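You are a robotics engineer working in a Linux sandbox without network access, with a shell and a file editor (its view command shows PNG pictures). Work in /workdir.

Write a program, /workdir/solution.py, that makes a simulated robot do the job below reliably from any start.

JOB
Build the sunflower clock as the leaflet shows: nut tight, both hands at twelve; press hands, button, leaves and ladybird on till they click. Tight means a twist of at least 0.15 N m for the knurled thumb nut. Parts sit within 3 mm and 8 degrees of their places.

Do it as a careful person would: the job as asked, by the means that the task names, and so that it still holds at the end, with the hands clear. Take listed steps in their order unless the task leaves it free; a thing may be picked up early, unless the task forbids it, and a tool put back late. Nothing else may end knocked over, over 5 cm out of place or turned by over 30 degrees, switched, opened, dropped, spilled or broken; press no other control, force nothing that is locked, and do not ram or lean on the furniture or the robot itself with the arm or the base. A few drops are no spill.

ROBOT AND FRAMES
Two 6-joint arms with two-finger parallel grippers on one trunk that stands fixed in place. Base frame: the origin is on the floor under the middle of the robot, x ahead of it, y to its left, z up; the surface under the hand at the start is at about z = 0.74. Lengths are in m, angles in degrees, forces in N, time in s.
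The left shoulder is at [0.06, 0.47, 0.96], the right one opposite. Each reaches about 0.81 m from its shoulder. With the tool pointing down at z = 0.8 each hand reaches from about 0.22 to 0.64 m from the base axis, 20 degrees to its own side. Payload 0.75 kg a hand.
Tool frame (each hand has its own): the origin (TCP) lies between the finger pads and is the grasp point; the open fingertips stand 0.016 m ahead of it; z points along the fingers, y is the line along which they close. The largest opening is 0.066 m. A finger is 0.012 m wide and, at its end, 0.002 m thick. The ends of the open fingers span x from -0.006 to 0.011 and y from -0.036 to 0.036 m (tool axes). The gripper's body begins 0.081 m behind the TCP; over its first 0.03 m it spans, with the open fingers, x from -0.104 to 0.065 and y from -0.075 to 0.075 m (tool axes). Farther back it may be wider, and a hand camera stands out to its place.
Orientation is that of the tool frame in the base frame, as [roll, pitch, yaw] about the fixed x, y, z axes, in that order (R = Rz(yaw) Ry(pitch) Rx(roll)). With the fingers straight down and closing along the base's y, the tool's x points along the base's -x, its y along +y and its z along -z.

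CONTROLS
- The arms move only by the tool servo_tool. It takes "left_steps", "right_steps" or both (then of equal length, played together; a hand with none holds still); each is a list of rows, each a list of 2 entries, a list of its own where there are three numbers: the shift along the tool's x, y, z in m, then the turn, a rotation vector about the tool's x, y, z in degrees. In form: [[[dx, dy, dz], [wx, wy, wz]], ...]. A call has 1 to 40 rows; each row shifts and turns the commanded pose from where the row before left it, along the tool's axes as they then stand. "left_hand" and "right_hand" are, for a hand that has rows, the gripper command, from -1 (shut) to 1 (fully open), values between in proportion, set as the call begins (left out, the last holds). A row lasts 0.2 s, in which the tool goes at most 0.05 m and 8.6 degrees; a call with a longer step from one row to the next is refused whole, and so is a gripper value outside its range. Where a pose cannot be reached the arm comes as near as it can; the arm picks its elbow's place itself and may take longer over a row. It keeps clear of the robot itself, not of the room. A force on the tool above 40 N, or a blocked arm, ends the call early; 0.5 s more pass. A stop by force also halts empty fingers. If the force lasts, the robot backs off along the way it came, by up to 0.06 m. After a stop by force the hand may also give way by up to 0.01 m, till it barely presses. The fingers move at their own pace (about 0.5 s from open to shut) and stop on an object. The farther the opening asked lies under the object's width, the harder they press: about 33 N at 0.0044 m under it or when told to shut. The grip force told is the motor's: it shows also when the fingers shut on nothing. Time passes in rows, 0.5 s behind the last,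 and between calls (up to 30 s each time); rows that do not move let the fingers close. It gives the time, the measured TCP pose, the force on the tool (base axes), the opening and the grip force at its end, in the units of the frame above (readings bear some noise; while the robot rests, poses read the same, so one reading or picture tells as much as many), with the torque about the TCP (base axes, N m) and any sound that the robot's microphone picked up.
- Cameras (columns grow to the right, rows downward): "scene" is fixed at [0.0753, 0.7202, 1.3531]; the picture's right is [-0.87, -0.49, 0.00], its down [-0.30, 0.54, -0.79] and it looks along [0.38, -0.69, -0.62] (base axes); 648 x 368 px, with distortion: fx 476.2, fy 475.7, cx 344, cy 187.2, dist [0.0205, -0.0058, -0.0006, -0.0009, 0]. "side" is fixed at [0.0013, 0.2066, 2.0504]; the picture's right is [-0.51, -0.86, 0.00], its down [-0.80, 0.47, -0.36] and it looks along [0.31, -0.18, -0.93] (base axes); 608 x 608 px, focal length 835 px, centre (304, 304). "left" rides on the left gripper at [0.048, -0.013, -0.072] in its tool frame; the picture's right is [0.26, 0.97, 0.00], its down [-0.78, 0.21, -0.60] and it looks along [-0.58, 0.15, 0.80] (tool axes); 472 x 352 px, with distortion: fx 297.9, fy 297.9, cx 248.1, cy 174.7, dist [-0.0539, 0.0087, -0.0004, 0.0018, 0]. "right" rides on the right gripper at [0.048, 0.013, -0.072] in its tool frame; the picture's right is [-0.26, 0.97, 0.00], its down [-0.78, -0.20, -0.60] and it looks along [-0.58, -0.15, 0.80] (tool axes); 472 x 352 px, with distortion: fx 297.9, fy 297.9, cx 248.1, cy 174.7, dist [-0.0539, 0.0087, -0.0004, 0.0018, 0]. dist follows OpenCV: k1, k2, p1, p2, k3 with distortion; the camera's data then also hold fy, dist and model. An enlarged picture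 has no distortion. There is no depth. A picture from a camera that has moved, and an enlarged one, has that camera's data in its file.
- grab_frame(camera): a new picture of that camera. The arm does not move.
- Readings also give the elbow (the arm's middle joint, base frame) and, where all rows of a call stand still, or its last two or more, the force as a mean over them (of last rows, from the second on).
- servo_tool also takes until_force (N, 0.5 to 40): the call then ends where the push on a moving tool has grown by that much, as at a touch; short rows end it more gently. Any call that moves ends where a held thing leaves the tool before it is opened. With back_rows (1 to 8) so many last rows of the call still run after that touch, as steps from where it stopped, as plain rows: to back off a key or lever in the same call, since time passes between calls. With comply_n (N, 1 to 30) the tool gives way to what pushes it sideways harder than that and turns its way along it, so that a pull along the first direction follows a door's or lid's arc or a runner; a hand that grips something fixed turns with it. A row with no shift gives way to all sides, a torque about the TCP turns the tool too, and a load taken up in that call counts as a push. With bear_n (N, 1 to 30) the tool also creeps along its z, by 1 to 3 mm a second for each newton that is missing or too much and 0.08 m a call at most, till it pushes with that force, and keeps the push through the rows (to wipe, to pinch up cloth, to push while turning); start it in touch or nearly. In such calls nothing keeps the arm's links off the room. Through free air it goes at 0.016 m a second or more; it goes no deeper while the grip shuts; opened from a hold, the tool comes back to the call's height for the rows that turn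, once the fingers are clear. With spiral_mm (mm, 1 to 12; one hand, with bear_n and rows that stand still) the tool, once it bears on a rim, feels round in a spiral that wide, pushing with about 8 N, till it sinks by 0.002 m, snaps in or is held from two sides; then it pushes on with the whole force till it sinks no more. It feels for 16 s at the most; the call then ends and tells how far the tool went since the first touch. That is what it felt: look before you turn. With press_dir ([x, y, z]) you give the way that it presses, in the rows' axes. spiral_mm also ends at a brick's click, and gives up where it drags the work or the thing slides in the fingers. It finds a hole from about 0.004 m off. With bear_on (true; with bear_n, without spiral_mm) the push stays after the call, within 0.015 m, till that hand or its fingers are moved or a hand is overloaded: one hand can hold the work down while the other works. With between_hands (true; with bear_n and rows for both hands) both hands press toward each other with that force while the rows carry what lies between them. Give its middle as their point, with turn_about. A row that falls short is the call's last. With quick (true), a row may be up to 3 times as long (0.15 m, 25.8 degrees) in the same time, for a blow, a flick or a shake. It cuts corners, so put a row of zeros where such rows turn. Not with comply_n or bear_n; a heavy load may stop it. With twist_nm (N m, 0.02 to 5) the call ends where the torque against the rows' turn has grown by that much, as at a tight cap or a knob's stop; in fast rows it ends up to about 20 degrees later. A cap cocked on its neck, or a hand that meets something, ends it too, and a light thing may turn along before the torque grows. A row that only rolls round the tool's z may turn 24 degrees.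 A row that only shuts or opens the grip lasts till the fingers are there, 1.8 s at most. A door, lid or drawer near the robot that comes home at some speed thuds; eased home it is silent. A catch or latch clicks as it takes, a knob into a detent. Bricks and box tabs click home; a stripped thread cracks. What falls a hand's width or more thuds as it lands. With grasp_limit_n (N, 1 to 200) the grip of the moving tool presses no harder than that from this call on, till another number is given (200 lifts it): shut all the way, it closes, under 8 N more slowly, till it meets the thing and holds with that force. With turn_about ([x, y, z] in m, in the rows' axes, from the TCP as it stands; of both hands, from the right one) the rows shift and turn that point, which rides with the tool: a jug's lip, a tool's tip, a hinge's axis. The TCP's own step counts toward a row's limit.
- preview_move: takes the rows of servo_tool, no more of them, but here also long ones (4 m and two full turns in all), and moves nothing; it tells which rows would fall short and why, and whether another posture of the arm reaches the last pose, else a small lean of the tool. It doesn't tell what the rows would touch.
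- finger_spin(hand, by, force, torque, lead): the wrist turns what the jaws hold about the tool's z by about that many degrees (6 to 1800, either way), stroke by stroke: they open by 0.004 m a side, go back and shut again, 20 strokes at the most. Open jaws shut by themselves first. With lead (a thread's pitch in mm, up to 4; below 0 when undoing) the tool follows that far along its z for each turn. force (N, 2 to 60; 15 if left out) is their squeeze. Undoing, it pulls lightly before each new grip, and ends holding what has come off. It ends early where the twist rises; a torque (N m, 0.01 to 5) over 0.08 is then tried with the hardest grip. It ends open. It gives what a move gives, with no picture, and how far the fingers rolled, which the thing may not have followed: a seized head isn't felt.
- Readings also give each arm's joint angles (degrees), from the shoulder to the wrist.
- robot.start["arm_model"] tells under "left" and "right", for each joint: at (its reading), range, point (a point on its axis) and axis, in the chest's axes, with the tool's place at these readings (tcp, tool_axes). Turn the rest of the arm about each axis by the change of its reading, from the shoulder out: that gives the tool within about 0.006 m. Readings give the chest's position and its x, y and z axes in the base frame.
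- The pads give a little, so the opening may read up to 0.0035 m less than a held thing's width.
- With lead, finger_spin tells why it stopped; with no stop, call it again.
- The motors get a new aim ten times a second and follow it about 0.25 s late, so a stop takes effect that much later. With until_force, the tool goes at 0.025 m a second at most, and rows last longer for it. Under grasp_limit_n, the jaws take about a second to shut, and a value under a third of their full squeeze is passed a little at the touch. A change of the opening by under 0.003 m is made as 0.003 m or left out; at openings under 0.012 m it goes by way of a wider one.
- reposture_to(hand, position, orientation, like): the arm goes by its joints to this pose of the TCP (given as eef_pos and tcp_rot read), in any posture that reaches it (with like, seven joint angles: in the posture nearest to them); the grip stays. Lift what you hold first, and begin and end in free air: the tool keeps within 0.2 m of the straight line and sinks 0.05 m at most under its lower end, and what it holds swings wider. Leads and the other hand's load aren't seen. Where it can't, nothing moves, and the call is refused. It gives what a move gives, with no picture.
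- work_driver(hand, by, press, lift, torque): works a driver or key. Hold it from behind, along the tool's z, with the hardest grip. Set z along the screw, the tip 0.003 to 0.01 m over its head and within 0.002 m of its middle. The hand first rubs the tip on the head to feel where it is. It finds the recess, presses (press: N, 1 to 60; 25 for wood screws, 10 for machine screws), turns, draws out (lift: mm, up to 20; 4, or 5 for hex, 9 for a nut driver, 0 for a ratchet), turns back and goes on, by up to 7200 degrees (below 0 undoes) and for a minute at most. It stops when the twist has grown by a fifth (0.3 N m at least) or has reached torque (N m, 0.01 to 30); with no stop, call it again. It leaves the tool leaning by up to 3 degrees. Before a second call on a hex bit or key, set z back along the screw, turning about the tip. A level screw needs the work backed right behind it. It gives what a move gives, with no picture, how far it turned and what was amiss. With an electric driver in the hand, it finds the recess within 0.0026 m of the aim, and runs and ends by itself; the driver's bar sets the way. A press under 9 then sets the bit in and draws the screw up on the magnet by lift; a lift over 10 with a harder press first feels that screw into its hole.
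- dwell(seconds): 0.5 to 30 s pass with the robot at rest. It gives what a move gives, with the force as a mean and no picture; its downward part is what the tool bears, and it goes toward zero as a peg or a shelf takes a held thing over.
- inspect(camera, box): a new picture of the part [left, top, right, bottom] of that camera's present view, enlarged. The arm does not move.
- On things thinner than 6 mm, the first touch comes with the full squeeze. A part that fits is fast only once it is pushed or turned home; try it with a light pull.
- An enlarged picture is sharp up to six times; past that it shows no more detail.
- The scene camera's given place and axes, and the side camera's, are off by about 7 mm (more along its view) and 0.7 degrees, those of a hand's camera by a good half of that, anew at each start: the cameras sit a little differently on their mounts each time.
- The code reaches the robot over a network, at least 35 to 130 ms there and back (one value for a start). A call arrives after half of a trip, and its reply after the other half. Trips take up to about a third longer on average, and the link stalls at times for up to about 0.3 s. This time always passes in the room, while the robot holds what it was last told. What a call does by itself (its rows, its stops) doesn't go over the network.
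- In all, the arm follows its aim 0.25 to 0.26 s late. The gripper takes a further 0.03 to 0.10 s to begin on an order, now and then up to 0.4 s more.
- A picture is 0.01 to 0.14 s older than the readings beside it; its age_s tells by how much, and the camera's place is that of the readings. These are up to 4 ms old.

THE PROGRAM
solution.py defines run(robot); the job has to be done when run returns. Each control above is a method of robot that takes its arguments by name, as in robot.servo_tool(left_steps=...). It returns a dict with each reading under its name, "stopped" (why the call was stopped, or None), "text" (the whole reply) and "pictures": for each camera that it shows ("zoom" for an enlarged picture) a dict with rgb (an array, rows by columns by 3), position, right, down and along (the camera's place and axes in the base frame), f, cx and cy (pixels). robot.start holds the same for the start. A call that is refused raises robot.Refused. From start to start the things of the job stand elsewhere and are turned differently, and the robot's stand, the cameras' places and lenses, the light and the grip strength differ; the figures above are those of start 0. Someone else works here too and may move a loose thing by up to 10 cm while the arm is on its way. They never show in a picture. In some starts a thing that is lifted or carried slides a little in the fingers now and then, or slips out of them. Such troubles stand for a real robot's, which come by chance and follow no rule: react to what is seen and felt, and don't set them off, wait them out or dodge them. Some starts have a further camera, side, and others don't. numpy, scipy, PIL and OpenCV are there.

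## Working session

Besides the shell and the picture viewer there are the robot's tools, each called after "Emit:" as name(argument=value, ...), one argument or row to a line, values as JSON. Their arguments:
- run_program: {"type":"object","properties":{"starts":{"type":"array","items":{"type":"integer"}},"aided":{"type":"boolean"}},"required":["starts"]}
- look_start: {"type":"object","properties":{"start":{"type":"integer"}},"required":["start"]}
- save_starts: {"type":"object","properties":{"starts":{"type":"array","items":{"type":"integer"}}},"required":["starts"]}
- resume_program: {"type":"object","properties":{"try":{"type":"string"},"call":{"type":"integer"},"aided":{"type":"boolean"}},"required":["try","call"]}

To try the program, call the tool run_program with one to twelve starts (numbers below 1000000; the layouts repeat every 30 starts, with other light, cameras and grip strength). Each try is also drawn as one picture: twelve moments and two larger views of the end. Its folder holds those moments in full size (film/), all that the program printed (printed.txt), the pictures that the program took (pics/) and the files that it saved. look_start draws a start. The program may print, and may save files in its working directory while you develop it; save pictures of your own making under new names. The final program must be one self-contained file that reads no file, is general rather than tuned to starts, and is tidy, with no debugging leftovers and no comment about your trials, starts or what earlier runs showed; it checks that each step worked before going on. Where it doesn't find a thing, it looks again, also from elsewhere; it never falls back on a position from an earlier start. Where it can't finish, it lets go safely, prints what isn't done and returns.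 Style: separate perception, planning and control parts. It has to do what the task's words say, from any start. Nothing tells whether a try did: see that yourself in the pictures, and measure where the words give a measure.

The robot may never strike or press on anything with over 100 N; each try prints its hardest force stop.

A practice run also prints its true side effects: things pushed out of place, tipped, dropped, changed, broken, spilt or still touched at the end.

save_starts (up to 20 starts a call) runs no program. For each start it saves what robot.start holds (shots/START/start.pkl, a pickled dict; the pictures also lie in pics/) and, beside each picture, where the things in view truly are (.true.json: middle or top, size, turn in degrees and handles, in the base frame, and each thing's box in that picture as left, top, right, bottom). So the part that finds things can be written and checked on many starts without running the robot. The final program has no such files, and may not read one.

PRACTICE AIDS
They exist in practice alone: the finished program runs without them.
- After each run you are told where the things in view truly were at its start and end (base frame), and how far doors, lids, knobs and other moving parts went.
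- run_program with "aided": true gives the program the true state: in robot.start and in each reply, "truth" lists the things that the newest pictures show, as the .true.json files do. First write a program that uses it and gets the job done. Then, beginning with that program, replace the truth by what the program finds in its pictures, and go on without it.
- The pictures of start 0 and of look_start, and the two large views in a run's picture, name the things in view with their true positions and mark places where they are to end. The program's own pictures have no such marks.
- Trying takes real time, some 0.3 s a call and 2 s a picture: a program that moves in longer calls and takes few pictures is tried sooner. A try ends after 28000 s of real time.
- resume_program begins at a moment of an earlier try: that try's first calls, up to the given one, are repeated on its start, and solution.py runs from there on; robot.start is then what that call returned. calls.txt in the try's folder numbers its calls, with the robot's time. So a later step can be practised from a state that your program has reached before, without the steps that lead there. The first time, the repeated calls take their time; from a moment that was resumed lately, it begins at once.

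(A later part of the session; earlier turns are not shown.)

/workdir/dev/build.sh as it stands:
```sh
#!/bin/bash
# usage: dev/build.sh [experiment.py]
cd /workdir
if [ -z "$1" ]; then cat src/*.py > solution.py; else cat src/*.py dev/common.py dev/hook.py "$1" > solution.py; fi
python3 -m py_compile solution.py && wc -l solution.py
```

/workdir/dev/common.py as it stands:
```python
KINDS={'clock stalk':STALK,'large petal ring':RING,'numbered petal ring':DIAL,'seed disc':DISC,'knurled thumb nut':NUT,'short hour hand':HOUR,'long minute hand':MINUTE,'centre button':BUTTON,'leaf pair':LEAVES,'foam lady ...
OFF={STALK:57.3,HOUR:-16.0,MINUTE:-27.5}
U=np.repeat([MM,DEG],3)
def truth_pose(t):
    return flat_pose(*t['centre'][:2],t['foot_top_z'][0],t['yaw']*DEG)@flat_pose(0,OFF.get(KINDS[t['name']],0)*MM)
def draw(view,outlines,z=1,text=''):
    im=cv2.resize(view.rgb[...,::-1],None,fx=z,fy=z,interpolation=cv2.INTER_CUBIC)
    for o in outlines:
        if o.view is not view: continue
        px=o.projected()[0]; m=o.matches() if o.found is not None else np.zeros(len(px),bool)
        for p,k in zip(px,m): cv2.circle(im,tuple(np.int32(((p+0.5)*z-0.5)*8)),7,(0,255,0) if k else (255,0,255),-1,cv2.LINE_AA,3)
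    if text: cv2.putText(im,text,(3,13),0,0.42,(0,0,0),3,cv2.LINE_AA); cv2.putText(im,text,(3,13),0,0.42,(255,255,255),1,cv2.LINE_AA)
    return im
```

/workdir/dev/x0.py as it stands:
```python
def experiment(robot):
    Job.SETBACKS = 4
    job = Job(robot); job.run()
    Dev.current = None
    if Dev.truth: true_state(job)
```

```bash
cd /workdir; for f in runs/0{2,3}*/log.txt; do grep -H -E 'held thing left|slipped out|has slid' $f | sed -E 's/ F \[.*STOP//; s/the commanded.*//' | cut -c1-150; done | head -60; ls -d runs/0{2,3}* | wc -l
```

```text
runs/021_start3/log.txt:[555]   . servo_ r 2 {'twist_nm': 1.0} t 520.70 stopped in row 2 (right hand): the held thing left the tool; 
runs/023_start15/log.txt:[959]   . servo_ r 40 {'twist_nm': 0.25} t 997.90 stopped in row 37 (right hand): the held thing left the tool; 
runs/023_start5/log.txt:[713]   . servo_ r 40 {'twist_nm': 0.25} t 848.50 stopped in row 6 (right hand): the held thing left the tool; 
runs/024_start9/log.txt:[494]   . servo_ r 37 {'twist_nm': 0.25} t 651.20 stopped in row 21 (right hand): the held thing left the tool; 
runs/029_start9/log.txt:[628]   . servo_ r 37 {'twist_nm': 0.25} t 779.50 stopped in row 22 (right hand): the held thing left the tool; 
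runs/029_start9/log.txt:[662]   . servo_ r 36 {'twist_nm': 0.25} t 826.80 stopped in row 6 (right hand): the held thing left the tool; 
runs/029_start9/log.txt:[679]   . servo_ r 36 {'twist_nm': 0.25} t 846.30 stopped in row 6 (right hand): the held thing left the tool; 
runs/029_start9/log.txt:[695]   . servo_ r 36 {'twist_nm': 0.25} t 863.60 stopped in row 7 (right hand): the held thing left the tool; 
runs/029_start9/log.txt:[708]   . servo_ r 36 {'twist_nm': 0.25} t 881.40 stopped in row 11 (right hand): the held thing left the tool; 
runs/029_start9/log.txt:[721]   . servo_ r 36 {'twist_nm': 0.25} t 897.90 stopped in row 7 (right hand): the held thing left the tool; 
runs/029_start9/log.txt:[738]   . servo_ r 36 {'twist_nm': 0.25} t 915.90 stopped in row 7 (right hand): the held thing left the tool; 
runs/029_start9/log.txt:[751]   . servo_ r 36 {'twist_nm': 0.25} t 931.40 stopped in row 7 (right hand): the held thing left the tool; 
runs/029_start9/log.txt:[765]   . servo_ r 36 {'twist_nm': 0.25} t 947.80 stopped in row 7 (right hand): the held thing left the tool; 
runs/029_start9/log.txt:[778]   . servo_ r 36 {'twist_nm': 0.25} t 964.50 stopped in row 7 (right hand): the held thing left the tool; 
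runs/029_start9/log.txt:[791]   . servo_ r 36 {'twist_nm': 0.25} t 980.10 stopped in row 7 (right hand): the held thing left the tool; 
runs/029_start9/log.txt:[805]   . servo_ r 36 {'twist_nm': 0.25} t 996.30 stopped in row 6 (right hand): the held thing left the tool; 
runs/029_start9/log.txt:[819]   . servo_ r 36 {'twist_nm': 0.25} t 1010.70 stopped in row 6 (right hand): the held thing left the tool; 
runs/029_start9/log.txt:[834]   . servo_ r 37 {'twist_nm': 0.25} t 1027.30 stopped in row 8 (right hand): the held thing left the tool; 
runs/029_start9/log.txt:[850]   . servo_ r 36 {'twist_nm': 0.25} t 1045.10 stopped in row 7 (right hand): the held thing left the tool; 
runs/029_start9/log.txt:[955]   . servo_ r 36 {'twist_nm': 0.25} t 1170.60 stopped in row 17 (right hand): the held thing left the tool; 
runs/029_start9/log.txt:[979]   . servo_ r 36 {'twist_nm': 0.25} t 1200.20 stopped in row 13 (right hand): the held thing left the tool; 
runs/029_start9/log.txt:[990]   . servo_ r 36 {'twist_nm': 0.25} t 1213.90 stopped in row 6 (right hand): the held thing left the tool; 
runs/029_start9/log.txt:[1001]   . servo_ r 36 {'twist_nm': 0.25} t 1226.40 stopped in row 8 (right hand): the held thing left the tool; 
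runs/029_start9/log.txt:[1021]   . servo_ r 36 {'twist_nm': 0.25} t 1252.00 stopped in row 7 (right hand): the held thing left the tool; 
runs/029_start9/log.txt:[1035]   . servo_ r 36 {'twist_nm': 0.25} t 1268.00 stopped in row 7 (right hand): the held thing left the tool; 
runs/029_start9/log.txt:[1056]   . servo_ r 36 {'twist_nm': 0.25} t 1289.80 stopped in row 8 (right hand): the held thing left the tool; 
runs/029_start9/log.txt:[1070]   . servo_ r 36 {'twist_nm': 0.25} t 1308.90 stopped in row 13 (right hand): the held thing left the tool; 
runs/029_start9/log.txt:[1082]   . servo_ r 36 {'twist_nm': 0.25} t 1325.80 stopped in row 12 (right hand): the held thing left the tool; 
runs/029_start9/log.txt:[1093]   . servo_ r 36 {'twist_nm': 0.25} t 1340.90 stopped in row 11 (right hand): the held thing left the tool; 
runs/029_start9/log.txt:[1102]   . servo_ r 36 {'twist_nm': 0.25} t 1357.60 stopped in row 27 (right hand): the held thing left the tool; 
runs/029_start9/log.txt:[1127]   . servo_ r 36 {'twist_nm': 0.25} t 1391.70 stopped in row 7 (right hand): the held thing left the tool; 
runs/029_start9/log.txt:[1173]   . servo_ r 36 {'twist_nm': 0.25} t 1447.50 stopped in row 7 (right hand): the held thing left the tool; 
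runs/029_start9/log.txt:[1196]   . servo_ r 36 {'twist_nm': 0.25} t 1470.60 stopped in row 9 (right hand): the held thing left the tool; 
runs/029_start9/log.txt:[1207]   . servo_ r 36 {'twist_nm': 0.25} t 1483.40 stopped in row 8 (right hand): the held thing left the tool; 
runs/029_start9/log.txt:[1224]   . servo_ r 36 {'twist_nm': 0.25} t 1504.50 stopped in row 8 (right hand): the held thing left the tool; 
runs/029_start9/log.txt:[1241]   . servo_ r 36 {'twist_nm': 0.25} t 1526.10 stopped in row 13 (right hand): the held thing left the tool; 
runs/029_start9/log.txt:[1256]   . servo_ r 36 {'twist_nm': 0.25} t 1547.60 stopped in row 8 (right hand): the held thing left the tool; 
runs/029_start9/log.txt:[1267]   . servo_ r 36 {'twist_nm': 0.25} t 1559.50 stopped in row 8 (right hand): the held thing left the tool; 
runs/029_start9/log.txt:[1282]   . servo_ r 36 {'twist_nm': 0.25} t 1582.70 stopped in row 9 (right hand): the held thing left the tool; 
runs/029_start9/log.txt:[1297]   . servo_ r 36 {'twist_nm': 0.25} t 1600.60 stopped in row 8 (right hand): the held thing left the tool; 
runs/029_start9/log.txt:[1311]   . servo_ r 36 {'twist_nm': 0.25} t 1617.50 stopped in row 8 (right hand): the held thing left the tool; 
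runs/029_start9/log.txt:[1333]   . servo_ r 36 {'twist_nm': 0.25} t 1638.00 stopped in row 5 (right hand): the held thing left the tool; 
runs/029_start9/log.txt:[1344]   . servo_ r 36 {'twist_nm': 0.25} t 1651.50 stopped in row 7 (right hand): the held thing left the tool; 
runs/030_start11/log.txt:[1230]   . servo_ r 39 {'twist_nm': 0.25} t 1437.10 stopped in row 35 (right hand): the held thing left the tool; 
runs/030_start17/log.txt:[852]   . servo_ r 38 {'twist_nm': 0.25} t 1095.90 stopped in row 8 (right hand): the held thing left the tool; 
runs/030_start25/log.txt:[1096] !! setback step the hour hand has slid
runs/032_start23/log.txt:[247]   . repost l 0 {'hand': 'left', 'position': [0.4379379317942219, 0.15669377743351548, 0.8030439809119212], 'orientation
runs/032_start23/log.txt:[248] !! setback place_stalk the stalk has slipped out
runs/032_start23/log.txt:[409]   . servo_ l 3  t 420.40 stopped in row 1 (left hand): the held thing left the tool; 
runs/032_start23/log.txt:[662] !! setback step the thumb nut has slid
runs/032_start23/log.txt:[664]   . servo_ l 2 {'left_hand': 1.0} t 736.60 stopped in row 1 (right hand): the held thing left the tool; 
runs/032_start23/log.txt:[831]   . servo_ r 21  t 905.20 stopped in row 10 (right hand): the held thing left the tool; 
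runs/032_start24/log.txt:[327]   . servo_ r 34  t 354.10 stopped in row 6 (right hand): the held thing left the tool; 
runs/032_start5/log.txt:[724]   . servo_ r 2  t 753.50 stopped in row 2 (right hand): the held thing left the tool; 
runs/032_start5/log.txt:[724] !! setback step the thumb nut has slipped out
runs/033_start28/log.txt:[268]   . servo_ r 5  t 238.30 stopped in row 5 (right hand): the held thing left the tool; 
runs/033_start28/log.txt:[480]   . servo_ r 33  t 438.70 stopped in row 6 (right hand): the held thing left the tool; 
runs/033_start33/log.txt:[361] !! setback step the large petal ring has slid
runs/033_start33/log.txt:[696]   . servo_ r 7  t 670.40 stopped in row 5 (right hand): the held thing left the tool; 
runs/033_start33/log.txt:[716] !! setback aim the numbered petal ring has slipped out
72
```

```bash
cd /workdir; for f in runs/03[0-5]*/log.txt; do grep -H -E 'held thing left|slipped out|has slid' $f | grep -v twist_nm | sed -E 's/ F \[.*STOP//; s/the commanded.*//' | cut -c1-130; done | tail -32; for s in 1 4 3 32 39; do echo "== $s"; grep -E 'DROP|aloft|!!|truth (thum)' runs/035_start$s/log.txt | cut -c1-150 | head -22; done
```

```text
runs/030_start25/log.txt:[1096] !! setback step the hour hand has slid
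runs/032_start23/log.txt:[247]   . repost l 0 {'hand': 'left', 'position': [0.4379379317942219, 0.15669377743351548, 0.80304398091
runs/032_start23/log.txt:[248] !! setback place_stalk the stalk has slipped out
runs/032_start23/log.txt:[409]   . servo_ l 3  t 420.40 stopped in row 1 (left hand): the held thing left the tool; 
runs/032_start23/log.txt:[662] !! setback step the thumb nut has slid
runs/032_start23/log.txt:[664]   . servo_ l 2 {'left_hand': 1.0} t 736.60 stopped in row 1 (right hand): the held thing left the t
runs/032_start23/log.txt:[831]   . servo_ r 21  t 905.20 stopped in row 10 (right hand): the held thing left the tool; 
runs/032_start24/log.txt:[327]   . servo_ r 34  t 354.10 stopped in row 6 (right hand): the held thing left the tool; 
runs/032_start5/log.txt:[724]   . servo_ r 2  t 753.50 stopped in row 2 (right hand): the held thing left the tool; 
runs/032_start5/log.txt:[724] !! setback step the thumb nut has slipped out
runs/033_start28/log.txt:[268]   . servo_ r 5  t 238.30 stopped in row 5 (right hand): the held thing left the tool; 
runs/033_start28/log.txt:[480]   . servo_ r 33  t 438.70 stopped in row 6 (right hand): the held thing left the tool; 
runs/033_start33/log.txt:[361] !! setback step the large petal ring has slid
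runs/033_start33/log.txt:[696]   . servo_ r 7  t 670.40 stopped in row 5 (right hand): the held thing left the tool; 
runs/033_start33/log.txt:[716] !! setback aim the numbered petal ring has slipped out
runs/033_start37/log.txt:[558]   . servo_ r 15  t 630.60 stopped in row 7 (right hand): the held thing left the tool; 
runs/033_start37/log.txt:[1234] !! setback step the leaves has slid
runs/033_start38/log.txt:[382]   . servo_ r 12  t 406.20 stopped in row 4 (right hand): the held thing left the tool; 
runs/034_start1/log.txt:[271]   . servo_ l 16  t 262.40 stopped in row 11 (left hand): the held thing left the tool; 
runs/034_start1/log.txt:[918] !! setback step the thumb nut has slid
runs/034_start1/log.txt:[920]   . servo_ l 2 {'left_hand': 1.0} t 935.20 stopped in row 1 (right hand): the held thing left the to
runs/034_start53/log.txt:[261]   . servo_ l 20  t 252.80 stopped in row 9 (left hand): the held thing left the tool; 
runs/035_start35/log.txt:[944]   . servo_ r 30  t 966.20 stopped in row 4 (right hand): the held thing left the tool; 
runs/035_start4/log.txt:[633]   . servo_ r 40  t 686.70 stopped in row 32 (right hand): the held thing left the tool; 
== 1
[298] !! setback step the stalk is not where it was
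[571] DROP numbered petal ring from 51 h 134 -> [-106.   28.  -11.] r 109 yaw 24 tilt 20 age 0
[571] !! setback step dropped
[766]    aloft numbered petal ring 0.93 [-104.4   27.2   23.9] yaw 22 tilt 20
[994] DROP thumb nut from 70 h 135 -> [34. 92. -2.] r 98 yaw 170 tilt 90 age 0
[994] !! setback step dropped
[995]    truth thumb nut [33.8  92.04 -2.  ] 170.0 tilt 90 age 0 mine [ 3.87 -0.17 18.03] -111.8 179.6
[1730] !! setback step the thumb nut is not to be seen
[1731]    truth thumb nut [33.8  92.04 -2.  ] 170.0 tilt 90 age 0 mine [    0.     0. -1000.] 0.0 0.0
[2456] !! setback step the thumb nut is not to be seen
[2457]    truth thumb nut [33.8  92.04 -2.  ] 170.0 tilt 90 age 0 mine [    0.     0. -1000.] 0.0 0.0
[3174] !! setback step the thumb nut is not to be seen
[3175]    truth thumb nut [33.8  92.04 -2.  ] 170.0 tilt 90 age 0 mine [    0.     0. -1000.] 0.0 0.0
[3176]    truth thumb nut [33.8  92.04 -2.  ] 170.0 tilt 90 age 0 mine [    0.     0. -1000.] 0.0 0.0
== 4
[289] DROP large petal ring from 59 h 136 -> [-66.  -8.  -9.] r 67 yaw -25 tilt 19 age 0
[289] !! setback step dropped
[466]    aloft large petal ring 0.94 [-66.1  -7.9  25.5] yaw -23 tilt 19
[636] DROP numbered petal ring from 0 h 108 -> [-221.   78.    0.] r 235 yaw -166 tilt 0 age 0
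[636] !! setback step dropped
[817] !! setback take the numbered petal ring is not where it was
[1211] DROP thumb nut from 29 h 130 -> [16. 39. 44.] r 42 yaw 157 tilt 90 age 0
[1211] !! setback step dropped
[1212]    truth thumb nut [15.75 39.47 44.  ] 157.0 tilt 90 age 0 mine [ 3.7  -0.24 17.77] -134.0 178.2
[1949] !! setback step the thumb nut is not to be seen
[1950]    truth thumb nut [15.75 39.47 44.  ] 157.0 tilt 90 age 0 mine [    0.     0. -1000.] 0.0 0.0
[2243]    aloft thumb nut 0.53 [19.6 42.2 38.5] yaw 163 tilt 12
[2738] !! setback take the thumb nut is not where it was
[2739]    truth thumb nut [15.75 39.47 44.  ] 157.0 tilt 90 age 0 mine [304.68 -46.55 778.52] -6.0 11.8
[3026]    aloft thumb nut 0.53 [17.2 38.  42.7] yaw 163 tilt 10
[3547] !! setback take the thumb nut is not where it was
[3548]    truth thumb nut [15.75 39.47 44.  ] 157.0 tilt 90 age 0 mine [306.23 -41.88 782.74] -5.8 10.4
[3549]    truth thumb nut [15.75 39.47 44.  ] 157.0 tilt 90 age 0 mine [306.23 -41.88 782.74] -5.8 10.4
== 3
[397] DROP numbered petal ring from 0 h 135 -> [ 1. -1. 33.] r 1 yaw -1 tilt 0 age 0
[397] !! setback step dropped
[545]    aloft numbered petal ring 0.87 [-1.3 -0.4 33.6] yaw -1 tilt 0
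[687] DROP seed disc from 0 h 135 -> [ 1.  0. 44.] r 1 yaw 152 tilt 0 age 0
[687] !! setback step dropped
[845]    aloft seed disc 0.80 [ 0.2 -2.8 46.1] yaw 164 tilt 1
[903] DROP thumb nut from 80 h 135 -> [ -2. 108.   0.] r 108 yaw -89 tilt 180 age 0
[903] !! setback step dropped
[904]    truth thumb nut [ -2.04 108.11   0.  ] -89.0 tilt 180 age 0 mine [ 4.1   0.   17.74] 41.1 179.4
[1140] !! setback inspect_seat the numbered petal ring is not on its post
[1289]    aloft numbered petal ring 0.62 [-0.   2.4 41.4] yaw 180 tilt 7
[1296]    aloft numbered petal ring 0.62 [-0.5  1.9 41.4] yaw 180 tilt 7
[1319]    aloft numbered petal ring 0.56 [ 0.2  2.3 41.9] yaw 180 tilt 8
[1326]    aloft numbered petal ring 0.61 [-0.1  2.6 41.6] yaw 180 tilt 7
[1375]    aloft numbered petal ring 0.60 [-0.2  2.9 41.6] yaw 180 tilt 7
[1399]    aloft numbered petal ring 0.60 [ 0.3  2.  41.7] yaw 180 tilt 8
[1528] !! setback step the numbered petal ring is lost from sight
[1805] !! setback step the numbered petal ring is lost from sight
[2664] !! setback step the numbered petal ring does not go on
[2666]    truth thumb nut [  8.78 127.93   0.  ] -94.0 tilt 180 age 0 mine [ 349.21 -101.92  740.  ] 0.2 0.0
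== 32
[263] DROP large petal ring from 0 h 110 -> [-0. -1. 22.] r 1 yaw -3 tilt 0 age 0
[263] !! setback step dropped
[450]    aloft large petal ring 0.55 [ 1.9  1.3 22.3] yaw 177 tilt 0
[459]    aloft large petal ring 0.54 [ 1.9  0.3 22.4] yaw 177 tilt 0
[468]    aloft large petal ring 0.91 [ 1.5  0.4 21.7] yaw -3 tilt 0
[614] DROP numbered petal ring from 102 h 98 -> [-105.   50.    0.] r 116 yaw -57 tilt 14 age 0
[614] !! setback step dropped
[862]    aloft numbered petal ring 0.95 [-103.5   53.2   24.5] yaw -58 tilt 14
[1134] !! setback step the seed disc is not to be seen
[1511] DROP thumb nut from 14 h 136 -> [-54. -13.  44.] r 56 yaw 79 tilt 180 age 0
[1511] !! setback step dropped
[1512]    truth thumb nut [-54.41 -12.92  44.  ] 79.0 tilt 180 age 0 mine [ 4.48  0.18 18.67] 54.7 179.6
[1715]    aloft thumb nut 0.80 [-56.6 -10.9  38.5] yaw 170 tilt 0
[2079] !! setback step the thumb nut is not home
[2080]    truth thumb nut [-0.07  0.19 56.  ] 178.0 tilt 180 age 0 mine [-0.49  0.39 55.78] -91.0 0.4
[2338] !! setback step the thumb nut is not home
[2339]    truth thumb nut [ 0.16  1.16 56.  ] 179.0 tilt 180 age 0 mine [ 0.04  0.79 56.05] -91.3 0.7
[2597] !! setback step the thumb nut is not home
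[2598]    truth thumb nut [-1.27 -0.56 56.  ] 179.0 tilt 180 age 0 mine [-0.49 -0.26 56.03] -91.6 0.8
[2599]    truth thumb nut [-1.27 -0.56 56.  ] 179.0 tilt 180 age 0 mine [-0.49 -0.26 56.03] -91.6 0.8
== 39
[414] DROP numbered petal ring from 39 h 131 -> [-51. 103. -10.] r 115 yaw -11 tilt 18 age 0
[414] !! setback step dropped
[665]    aloft numbered petal ring 0.95 [-51.6 103.4  22.1] yaw -13 tilt 18
[1354] !! setback step the thumb nut is not to be seen
[1504] DROP thumb nut from 57 h 133 -> [-158.  111.    0.] r 193 yaw -8 tilt 0 age 0
[1504] !! setback step dropped
[1505]    truth thumb nut [-158.    110.92    0.  ] -8.0 tilt 0 age 0 mine [ 3.93 -0.17 17.7 ] 74.1 179.0
[1734]    truth thumb nut [-0.07  0.19 61.  ] 75.0 tilt 0 age 0 mine [-0.03 -0.   60.9 ] -105.0 0.9
[1887]    truth thumb nut [-0.09 -0.03 56.  ] -11.0 tilt 0 age 0 mine [ 0.  0. 56.] -99.9 0.0
[1916] DROP hour hand from 27 h 134 -> [-152.  -47.    0.] r 159 yaw -125 tilt 180 age 0
[1916] !! setback step dropped
[2389] DROP button from 7 h 135 -> [ 3.  9. 88.] r 9 yaw -133 tilt 0 age 0
[2389] !! setback step dropped
[2518]    aloft button 0.54 [ -63.6 -417.8   54.9] yaw 167 tilt 11
[2522]    aloft button 0.51 [   8.6 -101.1   94.9] yaw 165 tilt 8
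[2605]    aloft button 0.66 [ 2.8  7.7 87.5] yaw 165 tilt 2
[2625]    aloft button 0.58 [ 5.   9.6 85.2] yaw 165 tilt 5
[2629]    aloft button 0.65 [ 2.7  7.7 87.7] yaw 165 tilt 2
[2660]    aloft button 0.74 [ 2.5  7.4 88.6] yaw 165 tilt 2
[2913] DROP ladybird from 47 h 79 -> [ -41. -113.   34.] r 120 yaw 65 tilt 0 age 0
[2913] !! setback step dropped
[3017]    aloft ladybird 0.98 [ -41.8 -112.7   34.6] yaw 164 tilt 1
```

```bash
cd /workdir; sed -i 's/Job.SETBACKS = 4/Job.SETBACKS = 6/' dev/x0.py; dev/build.sh dev/x0.py
```

```text
2566 solution.py
```

Emit:
run_program(
  starts=[60,61,62,63,64,65,66,67,68,69,70,71],
  aided=true,
)

```text
start 60: the program ran to its end; ended at 1353 s after 1142 calls; force stops 0; side effects: none; picture: runs/036_start60/film.png
truly, at the start (base frame, m): clock stalk middle [0.336, 0.065, 0.787], turned -93.0 degrees; large petal ring middle [0.523, 0.279, 0.745], turned -100.0 degrees; numbered petal ring middle [0.485, -0.177, 0.745], turned 172.0 degrees; seed disc middle [0.336, 0.168, 0.746], turned -102.0 degrees; knurled thumb nut middle [0.376, -0.042, 0.745], turned 170.0 degrees; short hour hand middle [0.286, -0.139, 0.745], turned 30.0 degrees; long minute hand middle [0.371, -0.207, 0.745], turned -9.0 degrees; centre button middle [0.248, -0.061, 0.747], turned 34.0 degrees; leaf pair middle [0.318, 0.29, 0.746], turned -66.0 degrees; foam ladybird middle [0.263, 0.183, 0.749], turned -142.0 degrees
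truly, at the end (base frame, m): clock stalk middle [0.285, 0.048, 0.787], turned -171.0 degrees; large petal ring middle [0.294, -0.009, 0.767], turned -170.0 degrees; numbered petal ring middle [0.294, -0.009, 0.778], turned -170.0 degrees; seed disc middle [0.294, -0.009, 0.79], turned -37.0 degrees; knurled thumb nut middle [0.294, -0.009, 0.801], turned 101.0 degrees; short hour hand middle [0.297, -0.024, 0.814], turned -170.0 degrees; long minute hand middle [0.298, -0.036, 0.824], turned -171.0 degrees; centre button middle [0.294, -0.009, 0.836], turned -167.0 degrees; leaf pair middle [0.277, 0.102, 0.768], turned -172.0 degrees; foam ladybird middle [0.272, 0.134, 0.771], turned -150.0 degrees; onion dome middle [0.332, 0.505, 0.77], turned -90.0 degrees; spire middle [0.282, 0.435, 0.758], turned -90.0 degrees; lotus petal middle [0.458, -0.599, 0.788], turned -90.0 degrees; lotus petal middle [0.458, -0.675, 0.788], turned -90.0 degrees; pavilion roof middle [0.482, 0.495, 0.763], turned -86.0 degrees; lotus petal middle [0.458, -0.751, 0.788], turned -90.0 degrees
The clock is built.
calls 1142 real 1552 cpu 156

start 61: the program ran to its end; ended at 1746 s after 1413 calls; force stops 0; side effects: none; picture: runs/036_start61/film.png
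truly, at the start (base frame, m): clock stalk middle [0.364, 0.036, 0.787], turned -89.0 degrees; large petal ring middle [0.531, 0.193, 0.745], turned 11.0 degrees; numbered petal ring middle [0.523, -0.136, 0.745], turned -86.0 degrees; seed disc middle [0.317, 0.285, 0.746], turned 89.0 degrees; knurled thumb nut middle [0.305, -0.044, 0.745], turned -68.0 degrees; short hour hand middle [0.413, -0.206, 0.745], turned -12.0 degrees; long minute hand middle [0.264, -0.144, 0.745], turned 138.0 degrees; centre button middle [0.246, 0.167, 0.747], turned 95.0 degrees; leaf pair middle [0.339, 0.171, 0.746], turned -87.0 degrees; foam ladybird middle [0.468, 0.317, 0.749], turned -104.0 degrees
truly, at the end (base frame, m): clock stalk middle [0.293, 0.062, 0.787], turned -166.0 degrees; large petal ring middle [0.307, 0.007, 0.767], turned -162.0 degrees; numbered petal ring middle [0.307, 0.007, 0.778], turned -165.0 degrees; seed disc middle [0.307, 0.007, 0.79], turned -78.0 degrees; knurled thumb nut middle [0.307, 0.007, 0.801], turned 57.0 degrees; short hour hand middle [0.311, -0.009, 0.814], turned -166.0 degrees; long minute hand middle [0.313, -0.02, 0.824], turned -167.0 degrees; centre button middle [0.307, 0.007, 0.836], turned -104.0 degrees; leaf pair middle [0.279, 0.115, 0.768], turned -166.0 degrees; foam ladybird middle [0.271, 0.146, 0.772], turned 33.0 degrees; flower urn middle [0.287, 0.585, 0.776], turned -90.0 degrees; onion dome middle [0.332, 0.505, 0.77], turned -90.0 degrees; spire middle [0.282, 0.435, 0.758], turned -90.0 degrees; lotus petal middle [0.458, -0.599, 0.788], turned -90.0 degrees; lotus petal middle [0.458, -0.675, 0.788], turned -90.0 degrees; pavilion roof middle [0.482, 0.495, 0.763], turned -86.0 degrees
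Setback: the numbered petal ring has slid.
Setback: the hour hand has slid.
The clock is built.
calls 1413 real 1822 cpu 177

start 62: the program ran to its end; ended at 1762 s after 1434 calls; force stops 0; side effects: none; picture: runs/036_start62/film.png
truly, at the start (base frame, m): clock stalk middle [0.455, 0.1, 0.787], turned -90.0 degrees; large petal ring middle [0.588, 0.319, 0.745], turned 87.0 degrees; numbered petal ring middle [0.614, -0.143, 0.745], turned 91.0 degrees; seed disc middle [0.492, -0.006, 0.746], turned 44.0 degrees; knurled thumb nut middle [0.606, 0.038, 0.745], turned -170.0 degrees; short hour hand middle [0.48, -0.112, 0.745], turned 25.0 degrees; long minute hand middle [0.354, -0.143, 0.745], turned 99.0 degrees; centre button middle [0.384, 0.214, 0.747], turned -25.0 degrees; leaf pair middle [0.41, 0.319, 0.746], turned -94.0 degrees; foam ladybird middle [0.332, 0.227, 0.749], turned -158.0 degrees; spire middle [0.382, 0.485, 0.758], turned -90.0 degrees
truly, at the end (base frame, m): clock stalk middle [0.335, 0.055, 0.787], turned -167.0 degrees; large petal ring middle [0.348, -0.001, 0.767], turned -167.0 degrees; numbered petal ring middle [0.348, -0.001, 0.778], turned -167.0 degrees; seed disc middle [0.348, -0.001, 0.79], turned -94.0 degrees; knurled thumb nut middle [0.348, -0.001, 0.801], turned -145.0 degrees; short hour hand middle [0.353, -0.016, 0.814], turned -165.0 degrees; long minute hand middle [0.355, -0.027, 0.824], turned -166.0 degrees; centre button middle [0.348, -0.001, 0.836], turned -26.0 degrees; leaf pair middle [0.323, 0.108, 0.768], turned 13.0 degrees; foam ladybird middle [0.316, 0.139, 0.771], turned -55.0 degrees; spire middle [0.382, 0.485, 0.758], turned -90.0 degrees; flower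 urn middle [0.387, 0.635, 0.776], turned -90.0 degrees; onion dome middle [0.432, 0.555, 0.77], turned -90.0 degrees; lotus petal middle [0.558, -0.549, 0.788], turned -90.0 degrees; lotus petal middle [0.558, -0.625, 0.788], turned -90.0 degrees; lotus petal middle [0.558, -0.701, 0.788], turned -90.0 degrees
Setback: the thumb nut is lost from sight.
Setback: the hour hand has slid.
The clock is built.
calls 1434 real 1799 cpu 169

start 63: the program ran to its end; ended at 1511 s after 1232 calls; force stops 0; side effects: none; picture: runs/036_start63/film.png
truly, at the start (base frame, m): clock stalk middle [0.373, 0.063, 0.787], turned -95.0 degrees; large petal ring middle [0.411, 0.26, 0.745], turned 81.0 degrees; numbered petal ring middle [0.491, -0.115, 0.745], turned 167.0 degrees; seed disc middle [0.554, 0.093, 0.746], turned 77.0 degrees; knurled thumb nut middle [0.347, -0.049, 0.745], turned -138.0 degrees; short hour hand middle [0.303, -0.127, 0.745], turned -10.0 degrees; long minute hand middle [0.291, -0.206, 0.745], turned 133.0 degrees; centre button middle [0.285, -0.028, 0.747], turned 41.0 degrees; leaf pair middle [0.238, 0.227, 0.746], turned -108.0 degrees; foam ladybird middle [0.302, 0.392, 0.749], turned 83.0 degrees; spire middle [0.282, 0.435, 0.758], turned -90.0 degrees
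truly, at the end (base frame, m): clock stalk middle [0.305, 0.047, 0.787], turned -175.0 degrees; large petal ring middle [0.31, -0.01, 0.767], turned -175.0 degrees; numbered petal ring middle [0.31, -0.01, 0.778], turned -175.0 degrees; seed disc middle [0.31, -0.01, 0.79], turned -95.0 degrees; knurled thumb nut middle [0.31, -0.01, 0.801], turned -98.0 degrees; short hour hand middle [0.312, -0.026, 0.814], turned -175.0 degrees; long minute hand middle [0.313, -0.037, 0.824], turned -174.0 degrees; centre button middle [0.31, -0.01, 0.836], turned -71.0 degrees; leaf pair middle [0.3, 0.102, 0.768], turned -175.0 degrees; foam ladybird middle [0.297, 0.134, 0.772], turned 133.0 degrees; onion dome middle [0.332, 0.505, 0.77], turned -90.0 degrees; spire middle [0.282, 0.435, 0.758], turned -90.0 degrees; lotus petal middle [0.458, -0.599, 0.788], turned -90.0 degrees; lotus petal middle [0.458, -0.675, 0.788], turned -90.0 degrees; pavilion roof middle [0.482, 0.495, 0.763], turned -86.0 degrees; lotus petal middle [0.458, -0.751, 0.788], turned -90.0 degrees
The clock is built.
calls 1232 real 1700 cpu 163

start 64: the program ran to its end; ended at 1395 s after 1137 calls; force stops 0; side effects: none; picture: runs/036_start64/film.png
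truly, at the start (base frame, m): clock stalk middle [0.476, -0.086, 0.787], turned -115.0 degrees; large petal ring middle [0.524, 0.114, 0.745], turned 83.0 degrees; numbered petal ring middle [0.524, -0.319, 0.745], turned -108.0 degrees; seed disc middle [0.291, -0.005, 0.746], turned -40.0 degrees; knurled thumb nut middle [0.266, -0.188, 0.745], turned -170.0 degrees; short hour hand middle [0.341, -0.23, 0.745], turned 46.0 degrees; long minute hand middle [0.34, -0.326, 0.745], turned -93.0 degrees; centre button middle [0.256, 0.089, 0.747], turned 25.0 degrees; leaf pair middle [0.262, 0.241, 0.746], turned -81.0 degrees; foam ladybird middle [0.389, 0.192, 0.749], turned -133.0 degrees; leaflet middle [0.738, -0.078, 0.873], turned -91.0 degrees; lotus petal middle [0.458, -0.699, 0.788], turned -90.0 degrees
truly, at the end (base frame, m): clock stalk middle [0.302, 0.064, 0.787], turned -172.0 degrees; large petal ring middle [0.309, 0.006, 0.767], turned -171.0 degrees; numbered petal ring middle [0.309, 0.006, 0.778], turned -172.0 degrees; seed disc middle [0.309, 0.006, 0.79], turned 37.0 degrees; knurled thumb nut middle [0.31, 0.007, 0.801], turned -104.0 degrees; short hour hand middle [0.312, -0.009, 0.814], turned -171.0 degrees; long minute hand middle [0.314, -0.02, 0.824], turned -171.0 degrees; centre button middle [0.31, 0.007, 0.836], turned 76.0 degrees; leaf pair middle [0.294, 0.118, 0.768], turned -174.0 degrees; foam ladybird middle [0.29, 0.149, 0.771], turned 11.0 degrees; flower urn middle [0.287, 0.485, 0.776], turned -90.0 degrees; onion dome middle [0.332, 0.405, 0.77], turned -90.0 degrees; spire middle [0.282, 0.335, 0.758], turned -90.0 degrees; pavilion floor middle [0.427, 0.62, 0.754], turned -90.0 degrees; lotus petal middle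 [0.458, -0.699, 0.788], turned -90.0 degrees; pavilion roof middle [0.482, 0.395, 0.763], turned -86.0 degrees
The clock is built.
calls 1137 real 1578 cpu 153

start 65: the program ran to its end; ended at 1390 s after 1177 calls; force stops 0; side effects: none; picture: runs/036_start65/film.png
truly, at the start (base frame, m): clock stalk middle [0.349, 0.015, 0.787], turned -89.0 degrees; large petal ring middle [0.476, 0.231, 0.745], turned -103.0 degrees; numbered petal ring middle [0.511, -0.22, 0.745], turned 65.0 degrees; seed disc middle [0.518, -0.037, 0.746], turned -109.0 degrees; knurled thumb nut middle [0.251, -0.077, 0.745], turned 17.0 degrees; short hour hand middle [0.273, -0.151, 0.745], turned -28.0 degrees; long minute hand middle [0.334, -0.251, 0.745], turned -166.0 degrees; centre button middle [0.341, -0.107, 0.747], turned 56.0 degrees; leaf pair middle [0.278, 0.272, 0.746], turned 56.0 degrees; foam ladybird middle [0.325, 0.128, 0.749], turned 11.0 degrees; spire middle [0.282, 0.385, 0.758], turned -90.0 degrees
truly, at the end (base frame, m): clock stalk middle [0.313, 0.062, 0.787], turned -169.0 degrees; large petal ring middle [0.323, 0.006, 0.767], turned -168.0 degrees; numbered petal ring middle [0.323, 0.006, 0.778], turned -168.0 degrees; seed disc middle [0.323, 0.006, 0.79], turned 125.0 degrees; knurled thumb nut middle [0.324, 0.006, 0.801], turned -24.0 degrees; short hour hand middle [0.327, -0.01, 0.814], turned -167.0 degrees; long minute hand middle [0.33, -0.021, 0.824], turned -168.0 degrees; centre button middle [0.324, 0.006, 0.836], turned 145.0 degrees; leaf pair middle [0.302, 0.116, 0.768], turned -170.0 degrees; foam ladybird middle [0.296, 0.147, 0.772], turned 36.0 degrees; onion dome middle [0.332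, 0.455, 0.77], turned -90.0 degrees; spire middle [0.282, 0.385, 0.758], turned -90.0 degrees; lotus petal middle [0.458, -0.649, 0.788], turned -90.0 degrees; pavilion roof middle [0.482, 0.445, 0.763], turned -86.0 degrees; pavilion floor middle [0.427, 0.67, 0.754], turned -90.0 degrees; lotus petal middle [0.458, -0.725, 0.788], turned -90.0 degrees
The clock is built.
calls 1177 real 1646 cpu 148

start 66: the program ran to its end; ended at 1689 s after 1409 calls; force stops 0; side effects: none; picture: runs/036_start66/film.png
truly, at the start (base frame, m): clock stalk middle [0.453, -0.003, 0.787], turned -92.0 degrees; large petal ring middle [0.566, 0.187, 0.745], turned -105.0 degrees; numbered petal ring middle [0.598, -0.228, 0.745], turned -21.0 degrees; seed disc middle [0.361, 0.128, 0.746], turned -91.0 degrees; knurled thumb nut middle [0.515, -0.085, 0.745], turned 20.0 degrees; short hour hand middle [0.332, -0.127, 0.745], turned -151.0 degrees; long minute hand middle [0.342, -0.286, 0.745], turned -66.0 degrees; centre button middle [0.605, -0.101, 0.747], turned -120.0 degrees; leaf pair middle [0.368, 0.281, 0.746], turned -138.0 degrees; foam ladybird middle [0.287, 0.022, 0.749], turned 53.0 degrees; spire middle [0.332, 0.385, 0.758], turned -90.0 degrees; onion dome middle [0.382, 0.455, 0.77], turned -90.0 degrees
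truly, at the end (base frame, m): clock stalk middle [0.329, 0.058, 0.787], turned -164.0 degrees; large petal ring middle [0.345, 0.002, 0.767], turned -163.0 degrees; numbered petal ring middle [0.345, 0.002, 0.778], turned -164.0 degrees; seed disc middle [0.345, 0.003, 0.79], turned -8.0 degrees; knurled thumb nut middle [0.345, 0.003, 0.801], turned 80.0 degrees; short hour hand middle [0.353, -0.011, 0.814], turned -150.0 degrees; long minute hand middle [0.353, -0.024, 0.824], turned -164.0 degrees; centre button middle [0.345, 0.003, 0.836], turned 172.0 degrees; leaf pair middle [0.314, 0.11, 0.768], turned 15.0 degrees; foam ladybird middle [0.305, 0.141, 0.771], turned -179.0 degrees; flower urn middle [0.337, 0.535, 0.776], turned -90.0 degrees; onion dome middle [0.382, 0.455, 0.77], turned -90.0 degrees; spire middle [0.332, 0.385, 0.758], turned -90.0 degrees; lotus petal middle [0.508, -0.649, 0.788], turned -90.0 degrees; pavilion roof middle [0.532, 0.445, 0.763], turned -86.0 degrees; pavilion floor middle [0.477, 0.67, 0.754], turned -90.0 degrees
Setback: the thumb nut has slid.
The clock is built.
calls 1409 real 1876 cpu 203

start 67: the program ran to its end; ended at 1733 s after 1490 calls; force stops 0; side effects: none; picture: runs/036_start67/film.png
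truly, at the start (base frame, m): clock stalk middle [0.348, 0.106, 0.787], turned -170.0 degrees; large petal ring middle [0.56, 0.266, 0.745], turned -20.0 degrees; numbered petal ring middle [0.602, -0.112, 0.745], turned -90.0 degrees; seed disc middle [0.618, 0.087, 0.746], turned -34.0 degrees; knurled thumb nut middle [0.477, -0.05, 0.745], turned -68.0 degrees; short hour hand middle [0.344, -0.04, 0.745], turned -55.0 degrees; long minute hand middle [0.458, -0.203, 0.745], turned 39.0 degrees; centre button middle [0.405, -0.108, 0.747], turned -128.0 degrees; leaf pair middle [0.348, 0.343, 0.746], turned -4.0 degrees; foam ladybird middle [0.464, 0.059, 0.749], turned -110.0 degrees
truly, at the end (base frame, m): clock stalk middle [0.332, 0.048, 0.787], turned -166.0 degrees; large petal ring middle [0.345, -0.008, 0.767], turned -166.0 degrees; numbered petal ring middle [0.345, -0.008, 0.778], turned -166.0 degrees; seed disc middle [0.346, -0.008, 0.79], turned -12.0 degrees; knurled thumb nut middle [0.346, -0.008, 0.801], turned -126.0 degrees; short hour hand middle [0.349, -0.023, 0.814], turned -167.0 degrees; long minute hand middle [0.352, -0.035, 0.824], turned -166.0 degrees; centre button middle [0.346, -0.008, 0.836], turned 142.0 degrees; leaf pair middle [0.32, 0.101, 0.768], turned 13.0 degrees; foam ladybird middle [0.312, 0.132, 0.771], turned 14.0 degrees; onion dome middle [0.382, 0.505, 0.77], turned -90.0 degrees; spire middle [0.332, 0.435, 0.758], turned -90.0 degrees; lotus petal middle [0.508, -0.599, 0.788], turned -90.0 degrees; lotus petal middle [0.508, -0.675, 0.788], turned -90.0 degrees; pavilion roof middle [0.532, 0.495, 0.763], turned -86.0 degrees; lotus petal middle [0.508, -0.751, 0.788], turned -90.0 degrees
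Setback: the thumb nut is lost from sight.
Setback: the ladybird has slid.
The clock is built.
calls 1490 real 1827 cpu 170

start 68: the program ran to its end; ended at 1721 s after 1452 calls; force stops 0; side effects: none; picture: runs/036_start68/film.png
truly, at the start (base frame, m): clock stalk middle [0.333, 0.072, 0.787], turned 96.0 degrees; large petal ring middle [0.53, 0.243, 0.745], turned -72.0 degrees; numbered petal ring middle [0.531, -0.153, 0.745], turned -174.0 degrees; seed disc middle [0.517, 0.086, 0.746], turned 32.0 degrees; knurled thumb nut middle [0.303, -0.045, 0.745], turned 1.0 degrees; short hour hand middle [0.352, -0.06, 0.745], turned -163.0 degrees; long minute hand middle [0.373, -0.17, 0.745], turned 132.0 degrees; centre button middle [0.614, 0.006, 0.747], turned 47.0 degrees; leaf pair middle [0.298, 0.291, 0.746], turned -29.0 degrees; foam ladybird middle [0.509, -0.027, 0.749], turned -62.0 degrees; spire middle [0.282, 0.435, 0.758], turned -90.0 degrees
truly, at the end (base frame, m): clock stalk middle [0.303, 0.056, 0.787], turned -172.0 degrees; large petal ring middle [0.31, -0.002, 0.767], turned -172.0 degrees; numbered petal ring middle [0.31, -0.002, 0.778], turned -173.0 degrees; seed disc middle [0.31, -0.002, 0.79], turned 102.0 degrees; knurled thumb nut middle [0.311, -0.001, 0.801], turned 174.0 degrees; short hour hand middle [0.312, -0.017, 0.814], turned -173.0 degrees; long minute hand middle [0.314, -0.029, 0.824], turned -173.0 degrees; centre button middle [0.311, -0.001, 0.836], turned -22.0 degrees; leaf pair middle [0.295, 0.11, 0.768], turned 7.0 degrees; foam ladybird middle [0.291, 0.141, 0.771], turned -39.0 degrees; onion dome middle [0.332, 0.505, 0.77], turned -90.0 degrees; lotus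 petal middle [0.458, -0.599, 0.788], turned -90.0 degrees; lotus petal middle [0.458, -0.675, 0.788], turned -90.0 degrees; pavilion roof middle [0.482, 0.495, 0.763], turned -86.0 degrees; pavilion floor middle [0.427, 0.72, 0.754], turned -90.0 degrees; petal rack middle [0.497, -0.675, 0.753], turned -90.0 degrees
Setback: the seed disc is not where it was.
The clock is built.
calls 1452 real 1897 cpu 187

start 69: the program ran to its end; ended at 1617 s after 1430 calls; force stops 0; side effects: none; picture: runs/036_start69/film.png
truly, at the start (base frame, m): clock stalk middle [0.359, 0.074, 0.787], turned -101.0 degrees; large petal ring middle [0.457, 0.265, 0.745], turned 57.0 degrees; numbered petal ring middle [0.409, -0.279, 0.745], turned -165.0 degrees; seed disc middle [0.436, -0.122, 0.746], turned -81.0 degrees; knurled thumb nut middle [0.427, -0.055, 0.745], turned -77.0 degrees; short hour hand middle [0.257, -0.043, 0.745], turned 167.0 degrees; long minute hand middle [0.254, -0.148, 0.745], turned -171.0 degrees; centre button middle [0.313, -0.042, 0.747], turned -95.0 degrees; leaf pair middle [0.262, 0.272, 0.746], turned 88.0 degrees; foam ladybird middle [0.527, 0.02, 0.749], turned -23.0 degrees; spire middle [0.282, 0.435, 0.758], turned -90.0 degrees
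truly, at the end (base frame, m): clock stalk middle [0.298, 0.048, 0.787], turned -166.0 degrees; large petal ring middle [0.312, -0.008, 0.767], turned -165.0 degrees; numbered petal ring middle [0.312, -0.008, 0.778], turned -166.0 degrees; seed disc middle [0.312, -0.008, 0.79], turned 111.0 degrees; knurled thumb nut middle [0.312, -0.008, 0.801], turned 126.0 degrees; short hour hand middle [0.316, -0.023, 0.814], turned -168.0 degrees; long minute hand middle [0.318, -0.035, 0.824], turned -167.0 degrees; centre button middle [0.312, -0.008, 0.836], turned 155.0 degrees; leaf pair middle [0.285, 0.101, 0.768], turned -166.0 degrees; foam ladybird middle [0.277, 0.132, 0.772], turned -130.0 degrees; flower urn middle [0.287, 0.585, 0.776], turned -90.0 degrees; onion dome middle [0.332, 0.505, 0.77], turned -90.0 degrees; lotus petal middle [0.458, -0.599, 0.788], turned -90.0 degrees; spire middle [0.282, 0.435, 0.758], turned -90.0 degrees; lotus petal middle [0.458, -0.675, 0.788], turned -90.0 degrees; pavilion roof middle [0.482, 0.495, 0.763], turned -86.0 degrees
Setback: the large petal ring is lost from sight.
The clock is built.
calls 1430 real 1844 cpu 168

start 70: the program ran to its end; ended at 1485 s after 1211 calls; force stops 0; side effects: none; picture: runs/036_start70/film.png
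truly, at the start (base frame, m): clock stalk middle [0.439, 0.056, 0.787], turned -88.0 degrees; large petal ring middle [0.472, 0.261, 0.745], turned -175.0 degrees; numbered petal ring middle [0.53, -0.223, 0.745], turned 172.0 degrees; seed disc middle [0.264, 0.074, 0.746], turned 39.0 degrees; knurled thumb nut middle [0.449, -0.063, 0.745], turned -90.0 degrees; short hour hand middle [0.237, -0.11, 0.745], turned 114.0 degrees; long minute hand middle [0.39, -0.125, 0.745], turned 6.0 degrees; centre button middle [0.341, -0.07, 0.747], turned 38.0 degrees; leaf pair middle [0.309, 0.241, 0.746], turned 112.0 degrees; foam ladybird middle [0.58, 0.123, 0.749], turned 144.0 degrees; spire middle [0.282, 0.435, 0.758], turned -90.0 degrees
truly, at the end (base frame, m): clock stalk middle [0.306, 0.046, 0.787], turned -169.0 degrees; large petal ring middle [0.317, -0.01, 0.767], turned -170.0 degrees; numbered petal ring middle [0.317, -0.01, 0.778], turned -168.0 degrees; seed disc middle [0.317, -0.01, 0.79], turned 110.0 degrees; knurled thumb nut middle [0.317, -0.01, 0.801], turned -58.0 degrees; short hour hand middle [0.32, -0.026, 0.814], turned -169.0 degrees; long minute hand middle [0.323, -0.037, 0.824], turned -168.0 degrees; centre button middle [0.317, -0.01, 0.836], turned -87.0 degrees; leaf pair middle [0.295, 0.1, 0.768], turned -169.0 degrees; foam ladybird middle [0.289, 0.131, 0.771], turned 70.0 degrees; onion dome middle [0.332, 0.505, 0.77], turned -90.0 degrees; spire middle [0.282, 0.435, 0.758], turned -90.0 degrees; lotus petal middle [0.458, -0.599, 0.788], turned -90.0 degrees; lotus petal middle [0.458, -0.675, 0.788], turned -90.0 degrees; pavilion roof middle [0.482, 0.495, 0.763], turned -86.0 degrees; lotus petal middle [0.458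, -0.751, 0.788], turned -90.0 degrees
The clock is built.
calls 1211 real 1668 cpu 158

start 71: the program ran to its end; ended at 1469 s after 1196 calls; force stops 0; side effects: none; picture: runs/036_start71/film.png
truly, at the start (base frame, m): clock stalk middle [0.355, 0.05, 0.787], turned -90.0 degrees; large petal ring middle [0.525, 0.277, 0.745], turned -53.0 degrees; numbered petal ring middle [0.539, -0.103, 0.745], turned 74.0 degrees; seed disc middle [0.27, 0.334, 0.746], turned -100.0 degrees; knurled thumb nut middle [0.412, -0.061, 0.745], turned -111.0 degrees; short hour hand middle [0.392, -0.181, 0.745], turned 170.0 degrees; long minute hand middle [0.266, -0.178, 0.745], turned 47.0 degrees; centre button middle [0.32, -0.069, 0.747], turned -176.0 degrees; leaf pair middle [0.323, 0.197, 0.746], turned 13.0 degrees; foam ladybird middle [0.258, 0.123, 0.749], turned -85.0 degrees; spire middle [0.282, 0.435, 0.758], turned -90.0 degrees
truly, at the end (base frame, m): clock stalk middle [0.288, 0.05, 0.787], turned -172.0 degrees; large petal ring middle [0.296, -0.007, 0.767], turned -175.0 degrees; numbered petal ring middle [0.296, -0.007, 0.778], turned -175.0 degrees; seed disc middle [0.296, -0.008, 0.79], turned 129.0 degrees; knurled thumb nut middle [0.296, -0.007, 0.801], turned 2.0 degrees; short hour hand middle [0.298, -0.023, 0.814], turned -174.0 degrees; long minute hand middle [0.299, -0.035, 0.824], turned -174.0 degrees; centre button middle [0.296, -0.007, 0.836], turned 16.0 degrees; leaf pair middle [0.281, 0.104, 0.768], turned 6.0 degrees; foam ladybird middle [0.277, 0.136, 0.771], turned -90.0 degrees; flower urn middle [0.287, 0.585, 0.776], turned -90.0 degrees; onion dome middle [0.332, 0.505, 0.77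], turned -90.0 degrees; spire middle [0.282, 0.435, 0.758], turned -90.0 degrees; lotus petal middle [0.458, -0.599, 0.788], turned -90.0 degrees; lotus petal middle [0.458, -0.675, 0.788], turned -90.0 degrees; pavilion roof middle [0.482, 0.495, 0.763], turned -86.0 degrees
The clock is built.
calls 1196 real 1653 cpu 156
```

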